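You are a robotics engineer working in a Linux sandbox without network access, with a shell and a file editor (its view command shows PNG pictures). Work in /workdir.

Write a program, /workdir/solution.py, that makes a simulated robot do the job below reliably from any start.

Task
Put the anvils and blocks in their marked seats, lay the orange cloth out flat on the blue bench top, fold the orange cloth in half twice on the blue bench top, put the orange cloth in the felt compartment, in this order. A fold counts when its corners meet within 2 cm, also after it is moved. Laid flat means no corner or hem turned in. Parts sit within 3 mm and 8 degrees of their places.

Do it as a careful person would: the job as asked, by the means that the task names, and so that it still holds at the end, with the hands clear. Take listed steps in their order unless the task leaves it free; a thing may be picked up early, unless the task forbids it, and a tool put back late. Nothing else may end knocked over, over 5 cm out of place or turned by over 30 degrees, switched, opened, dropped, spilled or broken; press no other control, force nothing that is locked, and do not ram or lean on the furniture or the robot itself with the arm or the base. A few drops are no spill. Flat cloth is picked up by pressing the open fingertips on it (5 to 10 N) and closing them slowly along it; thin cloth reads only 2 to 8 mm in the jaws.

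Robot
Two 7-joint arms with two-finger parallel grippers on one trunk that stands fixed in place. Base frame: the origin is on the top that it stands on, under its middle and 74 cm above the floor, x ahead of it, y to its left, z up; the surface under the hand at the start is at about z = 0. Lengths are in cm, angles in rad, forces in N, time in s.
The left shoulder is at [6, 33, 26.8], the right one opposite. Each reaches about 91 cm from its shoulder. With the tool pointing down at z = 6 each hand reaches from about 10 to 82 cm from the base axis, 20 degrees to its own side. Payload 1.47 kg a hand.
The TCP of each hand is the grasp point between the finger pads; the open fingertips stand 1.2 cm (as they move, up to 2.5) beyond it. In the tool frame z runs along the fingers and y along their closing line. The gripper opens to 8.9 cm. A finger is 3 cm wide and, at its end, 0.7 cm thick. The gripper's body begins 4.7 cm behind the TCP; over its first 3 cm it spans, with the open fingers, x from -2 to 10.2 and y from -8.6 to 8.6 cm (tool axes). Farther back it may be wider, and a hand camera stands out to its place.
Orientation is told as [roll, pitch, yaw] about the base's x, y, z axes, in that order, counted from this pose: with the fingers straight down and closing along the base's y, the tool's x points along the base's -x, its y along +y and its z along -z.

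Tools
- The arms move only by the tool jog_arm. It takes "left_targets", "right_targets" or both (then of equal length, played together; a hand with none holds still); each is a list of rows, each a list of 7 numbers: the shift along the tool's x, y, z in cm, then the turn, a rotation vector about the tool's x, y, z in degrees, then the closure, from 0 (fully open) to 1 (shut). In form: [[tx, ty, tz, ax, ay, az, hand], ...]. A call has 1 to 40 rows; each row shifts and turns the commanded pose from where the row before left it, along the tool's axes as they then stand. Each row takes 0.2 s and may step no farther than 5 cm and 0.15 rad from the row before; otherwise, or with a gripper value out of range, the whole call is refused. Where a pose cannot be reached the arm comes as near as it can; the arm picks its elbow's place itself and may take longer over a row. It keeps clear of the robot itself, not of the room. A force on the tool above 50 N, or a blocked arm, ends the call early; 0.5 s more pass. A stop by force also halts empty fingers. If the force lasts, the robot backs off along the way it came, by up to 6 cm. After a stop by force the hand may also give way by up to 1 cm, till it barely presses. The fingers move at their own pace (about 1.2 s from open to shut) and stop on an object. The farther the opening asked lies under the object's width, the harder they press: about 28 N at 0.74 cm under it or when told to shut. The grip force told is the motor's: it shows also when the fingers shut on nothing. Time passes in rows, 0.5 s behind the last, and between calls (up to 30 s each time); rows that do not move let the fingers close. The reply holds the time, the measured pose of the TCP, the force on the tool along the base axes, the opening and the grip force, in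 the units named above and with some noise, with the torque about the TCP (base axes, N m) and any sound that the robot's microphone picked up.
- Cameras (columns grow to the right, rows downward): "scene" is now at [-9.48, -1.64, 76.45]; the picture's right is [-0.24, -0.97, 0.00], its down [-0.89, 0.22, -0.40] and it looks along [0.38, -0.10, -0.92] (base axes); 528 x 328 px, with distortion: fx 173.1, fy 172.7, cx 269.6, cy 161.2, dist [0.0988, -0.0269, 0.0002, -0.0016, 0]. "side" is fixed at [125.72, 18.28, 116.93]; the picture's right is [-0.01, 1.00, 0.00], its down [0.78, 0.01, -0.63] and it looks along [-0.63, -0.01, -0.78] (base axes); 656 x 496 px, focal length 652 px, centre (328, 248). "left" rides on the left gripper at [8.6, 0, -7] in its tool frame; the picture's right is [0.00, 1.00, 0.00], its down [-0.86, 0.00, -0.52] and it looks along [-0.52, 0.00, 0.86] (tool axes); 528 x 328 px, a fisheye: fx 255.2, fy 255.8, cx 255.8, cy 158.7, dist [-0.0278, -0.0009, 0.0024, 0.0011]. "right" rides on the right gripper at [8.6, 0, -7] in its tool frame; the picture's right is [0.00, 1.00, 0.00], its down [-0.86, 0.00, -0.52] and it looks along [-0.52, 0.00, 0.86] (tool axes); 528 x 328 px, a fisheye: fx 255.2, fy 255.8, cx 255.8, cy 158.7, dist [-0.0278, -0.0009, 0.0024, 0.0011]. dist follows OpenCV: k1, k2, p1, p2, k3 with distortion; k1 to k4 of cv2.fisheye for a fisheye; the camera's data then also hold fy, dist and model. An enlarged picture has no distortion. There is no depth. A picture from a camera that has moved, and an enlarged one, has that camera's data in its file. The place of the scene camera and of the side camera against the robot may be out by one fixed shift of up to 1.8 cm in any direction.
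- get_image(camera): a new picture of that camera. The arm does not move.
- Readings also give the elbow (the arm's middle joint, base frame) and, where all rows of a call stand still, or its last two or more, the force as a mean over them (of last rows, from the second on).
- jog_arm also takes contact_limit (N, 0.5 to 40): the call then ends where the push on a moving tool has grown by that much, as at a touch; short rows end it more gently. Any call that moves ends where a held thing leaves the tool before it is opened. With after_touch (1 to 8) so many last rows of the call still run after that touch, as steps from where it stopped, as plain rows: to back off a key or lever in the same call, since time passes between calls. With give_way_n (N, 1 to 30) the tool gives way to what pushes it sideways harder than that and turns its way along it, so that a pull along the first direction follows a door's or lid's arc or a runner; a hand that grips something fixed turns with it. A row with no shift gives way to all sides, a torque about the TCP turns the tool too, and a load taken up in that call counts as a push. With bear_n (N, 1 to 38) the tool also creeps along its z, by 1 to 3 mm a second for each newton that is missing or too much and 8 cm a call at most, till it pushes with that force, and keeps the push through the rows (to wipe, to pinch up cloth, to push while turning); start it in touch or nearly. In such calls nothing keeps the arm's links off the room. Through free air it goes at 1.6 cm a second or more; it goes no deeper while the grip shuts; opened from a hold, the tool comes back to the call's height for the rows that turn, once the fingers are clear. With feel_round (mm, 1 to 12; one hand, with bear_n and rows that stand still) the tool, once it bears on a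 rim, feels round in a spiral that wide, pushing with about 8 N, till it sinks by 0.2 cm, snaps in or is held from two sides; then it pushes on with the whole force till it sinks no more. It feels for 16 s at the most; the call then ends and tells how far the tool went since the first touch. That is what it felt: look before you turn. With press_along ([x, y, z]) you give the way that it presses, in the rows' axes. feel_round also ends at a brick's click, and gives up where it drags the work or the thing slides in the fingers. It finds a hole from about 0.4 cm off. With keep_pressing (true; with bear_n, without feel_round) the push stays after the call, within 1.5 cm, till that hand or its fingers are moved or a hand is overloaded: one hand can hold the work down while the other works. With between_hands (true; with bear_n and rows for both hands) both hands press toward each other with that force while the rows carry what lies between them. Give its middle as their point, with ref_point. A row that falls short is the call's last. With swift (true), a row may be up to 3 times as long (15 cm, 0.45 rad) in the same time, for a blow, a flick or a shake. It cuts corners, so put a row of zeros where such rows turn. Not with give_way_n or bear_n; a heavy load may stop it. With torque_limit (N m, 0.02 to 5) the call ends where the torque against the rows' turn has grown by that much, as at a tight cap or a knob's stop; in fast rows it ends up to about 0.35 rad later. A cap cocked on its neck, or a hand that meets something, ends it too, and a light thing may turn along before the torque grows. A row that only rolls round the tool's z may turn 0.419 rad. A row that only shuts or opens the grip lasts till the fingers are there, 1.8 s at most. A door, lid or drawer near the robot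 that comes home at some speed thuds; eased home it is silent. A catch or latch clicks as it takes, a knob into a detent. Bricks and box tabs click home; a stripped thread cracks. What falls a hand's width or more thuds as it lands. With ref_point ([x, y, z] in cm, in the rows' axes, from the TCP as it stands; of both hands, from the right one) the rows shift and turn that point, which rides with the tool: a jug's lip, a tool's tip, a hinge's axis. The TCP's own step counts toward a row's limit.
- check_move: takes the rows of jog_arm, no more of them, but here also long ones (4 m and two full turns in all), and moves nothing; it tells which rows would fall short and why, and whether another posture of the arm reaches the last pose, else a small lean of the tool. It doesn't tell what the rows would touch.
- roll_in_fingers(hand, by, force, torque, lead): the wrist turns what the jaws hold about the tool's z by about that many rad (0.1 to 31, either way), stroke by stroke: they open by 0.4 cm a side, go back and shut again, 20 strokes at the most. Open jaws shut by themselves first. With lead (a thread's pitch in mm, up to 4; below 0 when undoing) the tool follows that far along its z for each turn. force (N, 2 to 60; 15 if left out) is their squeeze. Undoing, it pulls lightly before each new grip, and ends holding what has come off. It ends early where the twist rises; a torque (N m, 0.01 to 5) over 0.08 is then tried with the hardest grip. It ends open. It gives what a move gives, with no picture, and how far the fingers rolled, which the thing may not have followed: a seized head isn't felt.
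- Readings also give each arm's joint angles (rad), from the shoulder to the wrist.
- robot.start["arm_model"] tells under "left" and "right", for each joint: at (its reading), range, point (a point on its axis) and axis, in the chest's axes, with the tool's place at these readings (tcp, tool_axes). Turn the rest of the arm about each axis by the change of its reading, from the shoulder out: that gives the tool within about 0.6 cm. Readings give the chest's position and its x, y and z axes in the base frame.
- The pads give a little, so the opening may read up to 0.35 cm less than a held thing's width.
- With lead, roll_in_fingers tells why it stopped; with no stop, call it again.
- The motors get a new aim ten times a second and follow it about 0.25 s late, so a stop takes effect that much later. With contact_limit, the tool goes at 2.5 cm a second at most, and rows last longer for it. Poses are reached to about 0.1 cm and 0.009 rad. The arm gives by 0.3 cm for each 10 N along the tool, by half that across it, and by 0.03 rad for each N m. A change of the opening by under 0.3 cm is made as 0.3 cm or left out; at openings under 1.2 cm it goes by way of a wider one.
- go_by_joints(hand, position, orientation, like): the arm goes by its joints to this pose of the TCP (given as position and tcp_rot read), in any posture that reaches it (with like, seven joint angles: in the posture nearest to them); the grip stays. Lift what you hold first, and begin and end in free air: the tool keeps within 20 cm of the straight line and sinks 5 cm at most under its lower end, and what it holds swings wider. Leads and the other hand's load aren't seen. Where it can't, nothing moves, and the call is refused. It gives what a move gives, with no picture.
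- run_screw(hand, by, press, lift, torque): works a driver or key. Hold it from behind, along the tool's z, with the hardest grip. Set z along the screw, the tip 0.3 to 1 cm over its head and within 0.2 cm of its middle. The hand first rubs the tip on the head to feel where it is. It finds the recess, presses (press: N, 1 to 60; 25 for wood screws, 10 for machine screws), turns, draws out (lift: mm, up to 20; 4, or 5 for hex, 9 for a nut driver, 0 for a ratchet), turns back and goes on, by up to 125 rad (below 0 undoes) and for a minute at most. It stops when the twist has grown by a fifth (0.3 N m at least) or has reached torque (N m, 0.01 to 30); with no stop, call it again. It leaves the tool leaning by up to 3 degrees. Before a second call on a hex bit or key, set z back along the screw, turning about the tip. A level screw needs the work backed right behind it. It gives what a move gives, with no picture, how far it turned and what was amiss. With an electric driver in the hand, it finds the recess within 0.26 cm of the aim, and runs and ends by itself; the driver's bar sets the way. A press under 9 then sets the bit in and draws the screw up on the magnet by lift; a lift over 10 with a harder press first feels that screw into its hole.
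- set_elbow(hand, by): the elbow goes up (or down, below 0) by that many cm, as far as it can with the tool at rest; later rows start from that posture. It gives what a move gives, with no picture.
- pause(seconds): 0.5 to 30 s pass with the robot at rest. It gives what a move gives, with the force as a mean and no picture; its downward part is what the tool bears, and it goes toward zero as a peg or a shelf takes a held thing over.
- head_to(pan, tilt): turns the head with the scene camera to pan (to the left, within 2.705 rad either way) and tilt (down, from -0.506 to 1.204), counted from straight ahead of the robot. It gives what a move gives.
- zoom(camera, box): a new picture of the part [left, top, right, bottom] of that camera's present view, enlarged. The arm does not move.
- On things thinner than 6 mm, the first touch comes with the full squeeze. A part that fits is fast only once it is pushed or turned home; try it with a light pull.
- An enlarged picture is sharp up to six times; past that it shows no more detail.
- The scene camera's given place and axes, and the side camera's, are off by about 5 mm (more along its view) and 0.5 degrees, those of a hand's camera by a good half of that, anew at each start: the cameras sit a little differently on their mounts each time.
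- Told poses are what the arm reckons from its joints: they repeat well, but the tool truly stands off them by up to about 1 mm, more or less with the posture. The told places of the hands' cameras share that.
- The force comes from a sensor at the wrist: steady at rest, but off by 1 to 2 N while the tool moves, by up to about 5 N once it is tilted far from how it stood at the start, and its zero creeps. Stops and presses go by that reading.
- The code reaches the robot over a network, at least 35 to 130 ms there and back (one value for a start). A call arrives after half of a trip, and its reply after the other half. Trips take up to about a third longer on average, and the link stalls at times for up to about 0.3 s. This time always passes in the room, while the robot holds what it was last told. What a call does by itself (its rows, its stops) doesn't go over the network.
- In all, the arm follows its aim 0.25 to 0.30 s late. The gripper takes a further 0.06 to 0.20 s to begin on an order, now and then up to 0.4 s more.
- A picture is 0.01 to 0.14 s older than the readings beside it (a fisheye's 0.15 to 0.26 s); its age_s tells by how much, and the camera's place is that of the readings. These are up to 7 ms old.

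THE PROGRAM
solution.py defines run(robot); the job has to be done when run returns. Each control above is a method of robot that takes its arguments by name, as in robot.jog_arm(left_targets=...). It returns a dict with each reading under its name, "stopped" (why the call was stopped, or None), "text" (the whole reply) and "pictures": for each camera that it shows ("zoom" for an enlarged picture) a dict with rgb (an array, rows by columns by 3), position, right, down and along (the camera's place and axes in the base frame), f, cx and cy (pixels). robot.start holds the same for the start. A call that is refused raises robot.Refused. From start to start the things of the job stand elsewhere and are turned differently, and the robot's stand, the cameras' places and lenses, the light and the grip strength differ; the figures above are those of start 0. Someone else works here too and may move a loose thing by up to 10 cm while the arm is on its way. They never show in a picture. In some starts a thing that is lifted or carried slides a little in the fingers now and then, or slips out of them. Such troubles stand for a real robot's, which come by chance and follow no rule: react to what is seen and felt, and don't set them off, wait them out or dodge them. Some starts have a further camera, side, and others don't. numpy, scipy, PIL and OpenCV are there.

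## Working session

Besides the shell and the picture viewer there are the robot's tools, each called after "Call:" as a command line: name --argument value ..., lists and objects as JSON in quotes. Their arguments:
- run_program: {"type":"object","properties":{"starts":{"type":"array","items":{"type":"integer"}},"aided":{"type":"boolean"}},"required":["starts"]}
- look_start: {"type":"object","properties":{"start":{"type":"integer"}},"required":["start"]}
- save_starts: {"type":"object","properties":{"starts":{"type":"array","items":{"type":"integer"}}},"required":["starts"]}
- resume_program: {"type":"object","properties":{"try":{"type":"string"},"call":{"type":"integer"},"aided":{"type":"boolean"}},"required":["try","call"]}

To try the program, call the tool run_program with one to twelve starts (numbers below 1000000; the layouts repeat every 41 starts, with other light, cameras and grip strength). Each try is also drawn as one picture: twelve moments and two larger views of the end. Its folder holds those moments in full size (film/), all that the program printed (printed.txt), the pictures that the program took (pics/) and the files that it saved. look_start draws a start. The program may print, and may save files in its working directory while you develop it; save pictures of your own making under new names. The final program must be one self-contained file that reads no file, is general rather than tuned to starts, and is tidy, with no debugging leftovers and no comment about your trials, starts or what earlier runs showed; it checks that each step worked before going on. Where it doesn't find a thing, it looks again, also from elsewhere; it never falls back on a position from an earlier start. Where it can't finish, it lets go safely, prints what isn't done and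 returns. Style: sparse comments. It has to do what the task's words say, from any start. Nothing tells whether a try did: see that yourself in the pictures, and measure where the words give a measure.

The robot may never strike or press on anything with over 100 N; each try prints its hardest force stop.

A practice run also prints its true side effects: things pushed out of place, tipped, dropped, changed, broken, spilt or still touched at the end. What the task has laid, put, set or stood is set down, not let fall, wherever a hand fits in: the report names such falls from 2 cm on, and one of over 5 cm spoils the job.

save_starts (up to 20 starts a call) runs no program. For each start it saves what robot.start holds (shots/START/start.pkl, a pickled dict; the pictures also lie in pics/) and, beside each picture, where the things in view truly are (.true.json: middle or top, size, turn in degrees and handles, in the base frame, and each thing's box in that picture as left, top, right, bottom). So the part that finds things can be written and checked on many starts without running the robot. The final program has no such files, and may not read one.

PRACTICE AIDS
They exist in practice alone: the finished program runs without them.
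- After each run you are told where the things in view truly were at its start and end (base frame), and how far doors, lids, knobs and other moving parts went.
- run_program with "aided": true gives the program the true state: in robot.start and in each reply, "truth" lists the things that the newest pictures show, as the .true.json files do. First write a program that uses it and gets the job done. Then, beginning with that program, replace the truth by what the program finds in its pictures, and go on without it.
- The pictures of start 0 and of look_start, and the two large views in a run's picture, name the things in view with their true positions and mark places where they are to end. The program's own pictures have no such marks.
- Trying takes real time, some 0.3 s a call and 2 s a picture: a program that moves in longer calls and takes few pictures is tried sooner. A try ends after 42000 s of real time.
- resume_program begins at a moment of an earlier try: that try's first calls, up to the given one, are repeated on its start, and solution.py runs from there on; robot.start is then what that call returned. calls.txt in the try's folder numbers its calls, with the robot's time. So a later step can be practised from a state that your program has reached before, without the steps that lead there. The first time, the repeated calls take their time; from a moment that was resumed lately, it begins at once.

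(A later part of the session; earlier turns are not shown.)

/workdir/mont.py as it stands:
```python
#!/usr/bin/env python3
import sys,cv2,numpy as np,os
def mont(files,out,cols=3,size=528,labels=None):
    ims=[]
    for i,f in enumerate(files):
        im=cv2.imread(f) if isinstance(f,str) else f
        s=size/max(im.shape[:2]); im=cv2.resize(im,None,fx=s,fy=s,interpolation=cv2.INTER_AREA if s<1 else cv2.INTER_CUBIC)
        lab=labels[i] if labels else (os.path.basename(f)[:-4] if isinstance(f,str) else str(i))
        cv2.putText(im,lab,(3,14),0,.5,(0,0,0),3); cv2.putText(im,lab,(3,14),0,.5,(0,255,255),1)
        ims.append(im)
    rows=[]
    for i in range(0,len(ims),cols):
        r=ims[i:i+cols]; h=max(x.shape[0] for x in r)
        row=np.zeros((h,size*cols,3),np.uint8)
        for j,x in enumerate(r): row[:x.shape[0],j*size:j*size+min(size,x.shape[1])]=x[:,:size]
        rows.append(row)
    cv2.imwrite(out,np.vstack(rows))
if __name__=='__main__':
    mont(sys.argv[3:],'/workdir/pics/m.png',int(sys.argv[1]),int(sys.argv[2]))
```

```bash
cd /workdir/src; cat shapes.py; cat run_parts.py; sed -n '/^class Site/,$p' survey.py
```

```text
class Solid:
    """A box, or a cylinder along its z, given by its half sizes."""

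    def __init__(self, half, pose, round_=False):
        self.half, self.round = np.array(half, float), round_
        self.pose = pose if isinstance(pose, Pose) else Pose(pose)

    def placed(self, pose):
        return Solid(self.half, pose @ self.pose, self.round)

    def distance(self, points):
        q = (points - self.pose.p) @ self.pose.R
        if self.round:
            d = np.stack([norm(q[..., :2]), np.abs(q[..., 2])], -1) - self.half[1:]
        else:
            d = np.abs(q) - self.half
        return norm(np.maximum(d, 0)) + np.minimum(d.max(-1), 0)

    def hit(self, origin, rays, grow=0.0):
        """The multiple of each ray at which it enters, or infinity."""
        o, d, half = (origin - self.pose.p) @ self.pose.R, rays @ self.pose.R + 1e-12, self.half + grow
        near, far = (-np.sign(d) * half - o) / d, (np.sign(d) * half - o) / d
        near, far = near.max(-1), far.min(-1)
        if self.round:
            a, b = (d[..., :2] ** 2).sum(-1), d[..., :2] @ o[:2]
            square = b * b - a * (o[:2] @ o[:2] - half[0] ** 2)
            root = np.sqrt(np.maximum(square, 0))
            near, far = np.maximum(near, (-b - root) / a), np.minimum(far, (-b + root) / a)
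        return np.where((near < far) & (far > 0), near, np.inf)


def hidden(solids, eye, points, grow=-0.03):
    out = np.zeros(points.shape[:-1], bool)
    for solid in solids:
        out |= solid.hit(eye, points - eye, grow) < 1
    return out


def line_edge(a, b, face1=UP, face2=UP, spacing=0.25):
    """Edge samples, each with its point, tangent and the normals of the faces that meet there."""
    a, b = np.array(a, float), np.array(b, float)
    n = max(1, round(norm(b - a) / spacing))
    return np.array([[a + (b - a) * (i + 0.5) / n, unit(b - a), unit(face1), unit(face2)] for i in range(n)])


def ring_edge(middle, radius, cap, side=True):
    n = round(2 * np.pi * radius / 0.25)
    spokes = [level(a) for a in np.arange(n) * 2 * np.pi / n]
    return np.array([[middle + r * radius, np.cross(UP, r), UP * cap, r if side else UP * cap] for r in spokes])


def frame_edge(middle, half_x, half_y, spacing=0.25):
    corners = np.array(middle) + np.array([[-1, -1, 0], [1, -1, 0], [1, 1, 0], [-1, 1, 0]]) * [half_x, half_y, 0]
    return np.vstack([line_edge(corners[i - 1], corners[i], spacing=spacing) for i in range(4)])


def prism_edge(profile, half_x):
    """Edges of an anticlockwise (y, z) profile drawn out along x."""
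    points = np.array([[0, y, z] for y, z in profile], float)
    x = np.array([1.0, 0, 0])
    faces = np.cross(np.roll(points, -1, 0) - points, x)
    edges = []
    for i, p in enumerate(points):
        edges.append(line_edge(p - x * half_x, p + x * half_x, faces[i - 1], faces[i]))
        edges += [line_edge(points[i - 1] + s * half_x, p + s * half_x, faces[i - 1], s) for s in (x, -x)]
    return np.vstack(edges)


def cylinder(radius, low, high):
    return Solid([radius, radius, (high - low) / 2], UP * (high + low) / 2, True)


def tilts(spacing, limit=180):
    """Rotations that tip z over by up to limit degrees, evenly spread."""
    out = []
    for tilt in np.radians(np.arange(0, limit + 1, spacing)):
        n = max(1, round(360 * np.sin(tilt) / spacing))
        out += [turn(level(a) * tilt) for a in np.arange(n) * 2 * np.pi / n]
    return out


def spins(count, span=np.pi):
    return [turn(UP * a) for a in np.arange(count) * span / count]


class Shape:
    def __init__(self, solids, edges=()):
        self.solids = solids
        rims = [ring_edge(s.pose.p + UP * cap * (s.half[2] - 0.04), s.half[0] - 0.04, cap)
                for s in solids if s.round for cap in (1, -1)]
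        self.edges = np.vstack([*edges, *rims])
        self.points = self.edges[:, 0]
        self.foot = min(s.pose.p[2] - s.half[2] for s in solids)

    def placed(self, pose):
        return [s.placed(pose) for s in self.solids]

    def outline(self, eye):
        """Points and tangents of the edges that show from eye, all in the shape's own frame."""
        facing = np.einsum("nij,nj->ni", self.edges[:, 2:], unit(eye - self.points)).max(1) > 0.02
        points, tangents = [self.points[facing]], [self.edges[facing, 1]]
        for s in self.solids:
            if s.round and norm(eye[:2]) > 0.25 * norm(eye):
                along = np.outer(np.arange(0.2 - s.half[2], s.half[2] - 0.1, 0.22), UP)
                for sign in (1, -1):
                    flank = level(heading(eye) + sign * np.arccos(min(1, s.half[0] / norm(eye[:2]))))
                    points.append(s.pose.p + flank * s.half[0] + along)
                    tangents.append(np.tile(UP, (len(along), 1)))
        points, tangents = np.vstack(points), np.vstack(tangents)
        shown = ~hidden(self.solids, eye, points, -0.07)
        return points[shown], tangents[shown]


FLAT_ANVIL = Shape([cylinder(2.0, 0.25, 1.75), cylinder(0.9, -1.75, 0.29)])
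VEE_BODY = Shape([cylinder(1.7, -0.1, 1.1), cylinder(0.9, -2.1, -0.06)])
VEE_ANVIL = Shape(VEE_BODY.solids + [Solid([1.15, 0.22, 0.55], [0, y, 1.55]) for y in (0.93, -0.93)],
                  [prism_edge([(0, 1.1), (1.15, 1.1), (1.15, 2.1), (0.9, 2.1)], 1.15),
                   prism_edge([(0, 1.1), (-0.9, 2.1), (-1.15, 2.1), (-1.15, 1.1)], 1.15)])
BLOCK = Shape([Solid([1.6, 2.2, 0.9], [0, 0, 0])],
              [prism_edge([(-2.17, -0.87), (2.17, -0.87), (2.17, 0.88), (-2.17, 0.88)], 1.57)])
SHAPES = {"flat anvil": FLAT_ANVIL, "vee anvil": VEE_ANVIL, "steel block": BLOCK, "brass block": BLOCK}

# The case's frame: origin on the bench under its middle, x along the labels as they read, y toward the felt.
CASE_TOP = 4.2
FELT = np.array([0.0, 2.8, 1.8])
FELT_HALF = np.array([10.2, 10.0])
SEATS = {"flat anvil": [-8.0, -10.4, 3.95], "vee anvil": [-2.6, -10.4, 4.3],
         "steel block": [2.8, -10.15, 4.4], "brass block": [8.0, -10.15, 4.4]}
LABELS = np.array([[seat[0], -13.06, CASE_TOP] for seat in SEATS.values()])
BOARD = Solid([13, 18, 0.6], [0, -3.4, 0.6])
STANDS = [Solid([1.6, 1.6, 1.1], [x, -18.15, 2.3]) for x in (-3.5, 9.5)]
CASE = Shape([BOARD, *STANDS, Solid([11, 3.2, 1.5], [0, -10.4, 2.7]), Solid([11, 0.4, 1.5], [0, 13.2, 2.7]),
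              Solid([*FELT_HALF, 0.3], FELT - UP * 0.3), *[Solid([0.4, 10.4, 1.5], [x, 3.2, 2.7]) for x in (-10.6, 10.6)],
              *[Solid([1.35, 1.35, 0.25], [x, y, 1.45]) for x in (-10.4, 10.4) for y in (-13, 13)]],
             [*[frame_edge(label, 1.81, 0.47) for label in LABELS], frame_edge(UP * CASE_TOP, 10.96, 13.56, 1.0),
              frame_edge([0, 2.85, CASE_TOP], 10.32, 10.08, 0.7), frame_edge([0, -3.4, 1.2], 12.96, 17.97, 1.5)])
SEAT_ROW = Shape(CASE.solids, [*[frame_edge(label, 1.81, 0.47) for label in LABELS],
                               frame_edge([0, -10.4, CASE_TOP], 10.96, 3.16, 0.6),
                               *[frame_edge(at_height(seat, CASE_TOP), 1.78, 2.39) if SHAPES[name] is BLOCK else
                                 ring_edge(at_height(seat, CASE_TOP), 1.075, 1, False) for name, seat in SEATS.items()]])

ROBOT_FEET = [Solid([radius, radius, 13], [x, y, 13], True) for x, y, radius in ((0, 0, 7.5), (6, 33, 7), (6, -33, 7))]


def gripper_solids(width):
    """The fingers, their links and the hand's body, in the tool frame."""
    tip, solids = tip_reach(width), []
    for side in (1, -1):
        solids += [Solid([1.55, 0.36, 1.0], [0, side * (width / 2 + 0.36), tip - 1.0]),
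                   Solid([1.55, 0.6, 2.3], [0, side * (width / 2 + 0.6), tip - 3.9]),
                   Solid([1.7, 1.7, 2.0], [0, side * (width / 2 + 2.2), tip - 6.3])]
    return solids + [Solid([3.8, 5.5, 5.0], [0, 0, -12.5]), Solid([4.5, 4.5, 8.0], [0, 0, -22], True)]


def gripper_points(width):
    """Points on the skin of the hand and of its camera, in the tool frame."""
    grid = np.stack(np.meshgrid(*[np.linspace(-1, 1, 5)] * 3), -1).reshape(-1, 3)
    grid = grid[np.abs(grid).max(1) == 1]
    camera = [Solid([2.0, 2.5, 2.4], [8.4, 0, -7.8]), Solid([3.0, 2.5, 1.5], [6.0, 0, -11.0])]
    return np.vstack([s.pose(grid * s.half) for s in gripper_solids(width) + camera])


def gap(solids, points):
    """The least distance of the points from the solids and from the bench top."""
    low = points[points[:, 2] < max(9, points[:, 2].min() + 0.1)]
    return min([low[:, 2].min()] + [s.distance(low).min() for s in solids])


def run(robot):
    rig = DEV["rig"] = Rig(robot)
    try:
        Seating(Site(rig)).run()
        rig.park("right")
    except (Exception, OutOfTime):
        debug("CRASH", traceback.format_exc())
        print("crash")
class Site:
    """The case and the bench round it, as the hand cameras have measured them."""

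    def __init__(self, rig):
        self.rig = rig
        self.case = self.spot_case()
        self.views = self.measure("left", self.views_of_case)
        self.bench = Bench(self.views, self.case)

    def spot_case(self):
        rig, spots = self.rig, [np.array([32.0, y, 0]) for y in (0, 25, -15)]
        for pan in (None, -0.7, 0.0, 0.7):
            if pan is not None:
                rig.note(rig.robot.head_to(pan=pan, tilt=1.1))
            felt = find_felt(rig.picture("scene"))
            if felt is not None:
                spots.insert(0, felt)
                break
        rig.park("right")
        for spot in spots:
            for swing in (1.0, 2.2):
                rig.travel("left", camera_pose(spot, 40, heading(spot - rig.shoulder["left"]) + swing, 0.35))
                case = rough_case(rig.close_up("left", spot, 24))
                if case:
                    return case
        raise Trouble("the anvil case was not found")

    def refit(self, hand, views):
        """Take the camera's calibration and the case's place from the views, if they show enough of the case."""
        for guess in (self.case, rough_case(views[0])):
            mount, case, agreement = calibrate(views, guess or self.case)
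            debug("calibrated", hand, mount.p, np.degrees(rotvec(mount.R)), case.p, np.degrees(heading(case.R[:, 0])), agreement)
            if agreement > 0.4:
                self.rig.mount[hand], self.case = mount, case
                return True
            for view in views:
                view.pose = view.told @ self.rig.mount[hand]
        return False

    def measure(self, hand, take_views):
        for turned in (0.0, 0.25, -0.25):
            views = take_views(turned)
            if self.refit(hand, views):
                return views
        raise Trouble(f"the {hand} camera could not be calibrated")

    def views_of_case(self, turned=0.0):
        self.rig.park("right")
        views = []
        for yaw in np.radians([-45, 60, 180]) + heading(self.case.R[:, 0]) + turned:
            self.rig.travel("left", camera_pose(self.case([0, -5, 3]), 34, yaw, 0.42), FULL_OPEN)
            views.append(self.rig.close_up("left", self.case([0, -3, 3]), 17))
        return views

    def views_of_parts(self, turned=0.0, middle=None):
        self.rig.park("left")
        middle = self.case([1, -12, 2]) if middle is None else middle
        views = []
        for yaw, slant in np.radians([(-90, 8), (-175, 32), (-270, 32), (-335, 28)]):
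            yaw += heading(self.case.R[:, 0]) + turned
            self.rig.travel("right", camera_pose(middle - 3 * self.case.R[:, 1] + 4 * level(yaw), 38, yaw, slant), FULL_OPEN)
            views += [self.rig.close_up("right", middle, 25), self.rig.close_up("right", middle - 4 * self.case.R[:, 1], 15)]
        return views
```

```bash
cd /workdir; grep -l "no free way" runs/*/log.txt runs/*/printed.txt 2>/dev/null
```

```text
runs/007_start2/log.txt
runs/007_start3/log.txt
runs/007_start4/log.txt
runs/010_start4/log.txt
runs/007_start2/printed.txt
runs/007_start3/printed.txt
runs/007_start4/printed.txt
runs/010_start4/printed.txt
```

```bash
cd /workdir; grep -v " jog:" runs/010_start4/log.txt | cut -c1-260 | grep -n "brass\|found\|TROUBLE" | head -30; ls runs/010_start4 | head -50; cat dev.py; cat t6.py
```

```text
8:[42 196] found: #1 ('fla', ([ 12.06, -20.76,   2.94]), 5) ('bra', ([  3.  , -18.1 ,   2.02]), 1) ('ste', ([-10.  , -18.1 ,   2.01]), 0) ('vee', ([ -1.  , -24.9 ,   1.53]), 70)
38:[154 644] TROUBLE: the steel block did not stay in the fingers
42:[173 725] found: #13 ('fla', ([ -8.  , -10.36,   3.93]), 0) ('vee', ([ -2.54, -10.4 ,   4.3 ]), 1) ('bra', ([  2.94, -18.15,   2.05]), 1) ('ste', ([-10.08, -18.09,   2.02]), 0)
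57:[232 948] found: #19 ('fla', ([ -8.  , -10.36,   3.93]), 0) ('vee', ([ -2.54, -10.4 ,   4.3 ]), 1) ('ste', ([  2.77, -10.07,   4.36]), 0) ('bra', ([  2.94, -18.15,   2.  ]), 1)
59:[232 948] seat error: brass block [-5.06 -8.   -2.4 ] [0.91 0.05]
61:[232 990] plan: brass block right -1.16 -1.16 2.00 174 [0. 0.] 3.20 [  8.   -10.15   4.4 ]
62:[253 1004] confirm: #20 brass block shift [-0.1   0.06 -0.27] turn [-0.    0.4   0.03] 0.91 seen-true [-0.14  0.08 -0.29] tilt 0.40 0 yaw 45.00
63:[259 1029] TROUBLE: the fingers did not get round the brass block
66:[279 1117] found: #21 ('fla', ([ -8.  , -10.36,   3.93]), 0) ('vee', ([ -2.54, -10.4 ,   4.3 ]), 1) ('ste', ([  2.77, -10.07,   4.36]), 0) ('bra', ([  0.23, -16.78,   2.03]), 1)
67:[279 1117] seat error: brass block [-7.77 -6.63 -2.37] [1.32 1.48]
68:[279 1118] TROUBLE: there is no free way to grip the brass block
71:[316 1254] found: #22 ('fla', ([ -8.  , -10.36,   3.93]), 0) ('vee', ([ -2.54, -10.4 ,   4.3 ]), 1) ('ste', ([  2.77, -10.07,   4.36]), 0) ('bra', ([  0.22, -16.78,   2.02]), 1)
72:[316 1254] seat error: brass block [-7.78 -6.63 -2.38] [1.18 1.69]
73:[316 1254] TROUBLE: there is no free way to grip the brass block
76:[354 1399] found: #23 ('fla', ([ -8.  , -10.36,   3.93]), 0) ('vee', ([ -2.54, -10.4 ,   4.3 ]), 1) ('ste', ([  2.77, -10.07,   4.36]), 0) ('bra', ([  0.24, -16.77,   2.03]), 1)
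77:[354 1399] seat error: brass block [-7.76 -6.62 -2.37] [1.05 1.72]
78:[354 1399] TROUBLE: there is no free way to grip the brass block
81:[391 1546] found: #24 ('fla', ([ -8.  , -10.36,   3.93]), 0) ('vee', ([ -2.54, -10.4 ,   4.3 ]), 1) ('ste', ([  2.77, -10.07,   4.36]), 0) ('bra', ([  0.22, -16.79,   2.05]), 1)
82:[391 1546] seat error: brass block [-7.78 -6.64 -2.35] [1.2  1.72]
83:[391 1547] TROUBLE: there is no free way to grip the brass block
86:[433 1738] found: #25 ('fla', ([ -8.  , -10.36,   3.93]), 0) ('vee', ([ -2.54, -10.4 ,   4.3 ]), 1) ('ste', ([  2.77, -10.07,   4.36]), 0) ('bra', ([  0.21, -16.78,   2.04]), 1)
87:[433 1738] seat error: brass block [-7.79 -6.63 -2.36] [1.24 1.74]
88:[433 1739] TROUBLE: there is no free way to grip the brass block
91:[473 1929] found: #26 ('fla', ([ -8.  , -10.36,   3.93]), 0) ('vee', ([ -2.54, -10.4 ,   4.3 ]), 1) ('ste', ([  2.77, -10.07,   4.36]), 0) ('bra', ([  0.22, -16.78,   2.02]), 1)
92:[473 1929] seat error: brass block [-7.78 -6.63 -2.38] [1.24 1.73]
93:[473 1929] TROUBLE: there is no free way to grip the brass block
96:[514 2095] found: #27 ('fla', ([ -8.  , -10.36,   3.93]), 0) ('vee', ([ -2.54, -10.4 ,   4.3 ]), 1) ('ste', ([  2.77, -10.07,   4.36]), 0) ('bra', ([  0.22, -16.79,   2.05]), 1)
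97:[514 2095] seat error: brass block [-7.78 -6.64 -2.35] [1.1  1.65]
98:[514 2095] TROUBLE: there is no free way to grip the brass block
101:[558 2273] found: #28 ('fla', ([ -8.  , -10.36,   3.93]), 0) ('vee', ([ -2.54, -10.4 ,   4.3 ]), 1) ('ste', ([  2.77, -10.07,   4.36]), 0) ('bra', ([  0.23, -16.77,   2.02]), 1)
calls.txt
d001_found.pkl
d002_confirm.pkl
d003_seat_row.pkl
d004_in_hand.pkl
d005_seat_row.pkl
d006_seated.pkl
d007_confirm.pkl
d008_seat_row.pkl
d009_in_hand.pkl
d010_seat_row.pkl
d011_seated.pkl
d012_confirm.pkl
d013_found.pkl
d014_confirm.pkl
d015_seat_row.pkl
d016_in_hand.pkl
d017_seat_row.pkl
d018_seated.pkl
d019_found.pkl
d020_confirm.pkl
d021_found.pkl
d022_found.pkl
d023_found.pkl
d024_found.pkl
d025_found.pkl
d026_found.pkl
d027_found.pkl
d028_found.pkl
d029_look.pkl
d030_peek.pkl
d031_peek.pkl
d032_look.pkl
d033_peek.pkl
d034_peek.pkl
d035_look.pkl
d036_peek.pkl
d037_peek.pkl
d038_look.pkl
d039_look.pkl
d040_peek.pkl
film
film.png
log.txt
pics
printed.txt
solution.py
import pickle,glob,sys,time,numpy as np
np.set_printoptions(precision=3,suppress=True,linewidth=200)
from mont import mont
def load_src(g,*names):
    for n in names: exec(compile(open(f'/workdir/src/{n}.py').read(),f'/workdir/src/{n}.py','exec'),g)
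def data(s,run='006'):
    d=pickle.load(open(f'/workdir/runs/{run}_start{s}/data.pkl','rb'))
    d['T']={t['name']:t for t in d['truth']}
    return d
S=[0,1,2,3,4,7,9,11,12,13,15,22]
DEVSRC='''
def mkview(l,mount=Pose()):
    return View(l['pic'],mount,[x.placed(Pose(*l['tool'])) for x in gripper_solids(l.get('width',8.9))])
def draw(view,items,up=1,crop=None):
    im=cv2.resize(view.rgb[...,::-1],None,fx=up,fy=up,interpolation=cv2.INTER_CUBIC)
    for shape,pose in items:
        p=view.project(pose(shape.outline(pose.inv()(view.pose.p))[0])) if hasattr(shape,'outline') else view.project(pose(shape))
        for q in (p+.5)*up-.5:
            if np.all(np.abs(q)<1e4): cv2.circle(im,tuple(np.round(q*8).astype(int).tolist()),6,(0,0,255),-1,cv2.LINE_AA,3)
    if crop is not None:
        c=view.project(crop[0])*up; r=crop[1]*view.f[0]/norm(crop[0]-view.pose.p)*up
        im=cv2.getRectSubPix(im,(int(2*r),int(2*r)),tuple(map(float,c)))
    return im
'''
DEVSRC+='''
def unplain(x):
    if isinstance(x,dict):
        if x.get('kind')=='pose': return Pose(x['p'],x['R'])
        if x.get('kind')=='view':
            v=View.__new__(View); v.rgb=x['rgb']; v.tone=None; v.told=unplain(x['told']); v.pose=unplain(x['pose']); v.f=x['f']; v.centre=x['centre']; v.lens=x['lens']
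            v.size=np.array(v.rgb.shape[1::-1]); v.fingers=[Solid(h,unplain(p),r) for h,p,r in x['fingers']]; return v
        return {k:unplain(v) for k,v in x.items()}
    if isinstance(x,list): return [unplain(v) for v in x]
    return x
def kept(run,s,n):
    f=glob.glob(f'/workdir/runs/{run:03d}_start{s}/d{n:03d}_*.pkl' if isinstance(n,int) else f'/workdir/runs/{run:03d}_start{s}/d*_{n}.pkl')
    return unplain(pickle.load(open(f[0],'rb'))) if isinstance(n,int) else [unplain(pickle.load(open(g,'rb'))) for g in sorted(f)]
'''
from dev import *
load_src(globals(),'base','shapes','vision','survey','parts'); exec(DEVSRC)
def debug(*a):
    if a[0]=='plan': print('   ',*[round(x,2) if isinstance(x,float) else x for x in a[1:]])
for s in S:
    d=data(s); m,case,res=pickle.load(open(f'runs/006_start{s}/fit.pkl','rb')); m=Pose(*m)
    class R: start=pickle.load(open(f'shots/{s}/start.pkl','rb'))
    rig=Rig(R); rig.park=lambda h:None; rig.reaches=lambda h,g:True
    site=Site.__new__(Site); site.rig=rig; site.case=Pose(*case)
    J=Seating.__new__(Seating); J.site=site; J.rig=rig; J.failed=[]
    W=[mkview(l,m) for l in d['log'] if l['tag']=='wide']
    J.parts={n:right_way_round(W,Pose(*p)) if SHAPES[n] is BLOCK else Pose(*p) for n,p in res.items()}
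    print(s)
    for n in SHAPES:
        t=time.time(); J.parts[n]=J.at_rest(n,J.parts[n])
        for k in range(3):
            try: g=J.plan(n)[-1]
            except Trouble as e: print(e); break
            J.parts[n]=g
            if norm(g.p-site.case(SEATS[n]))<1: break
        if time.time()-t>5: print('      time',time.time()-t)
```

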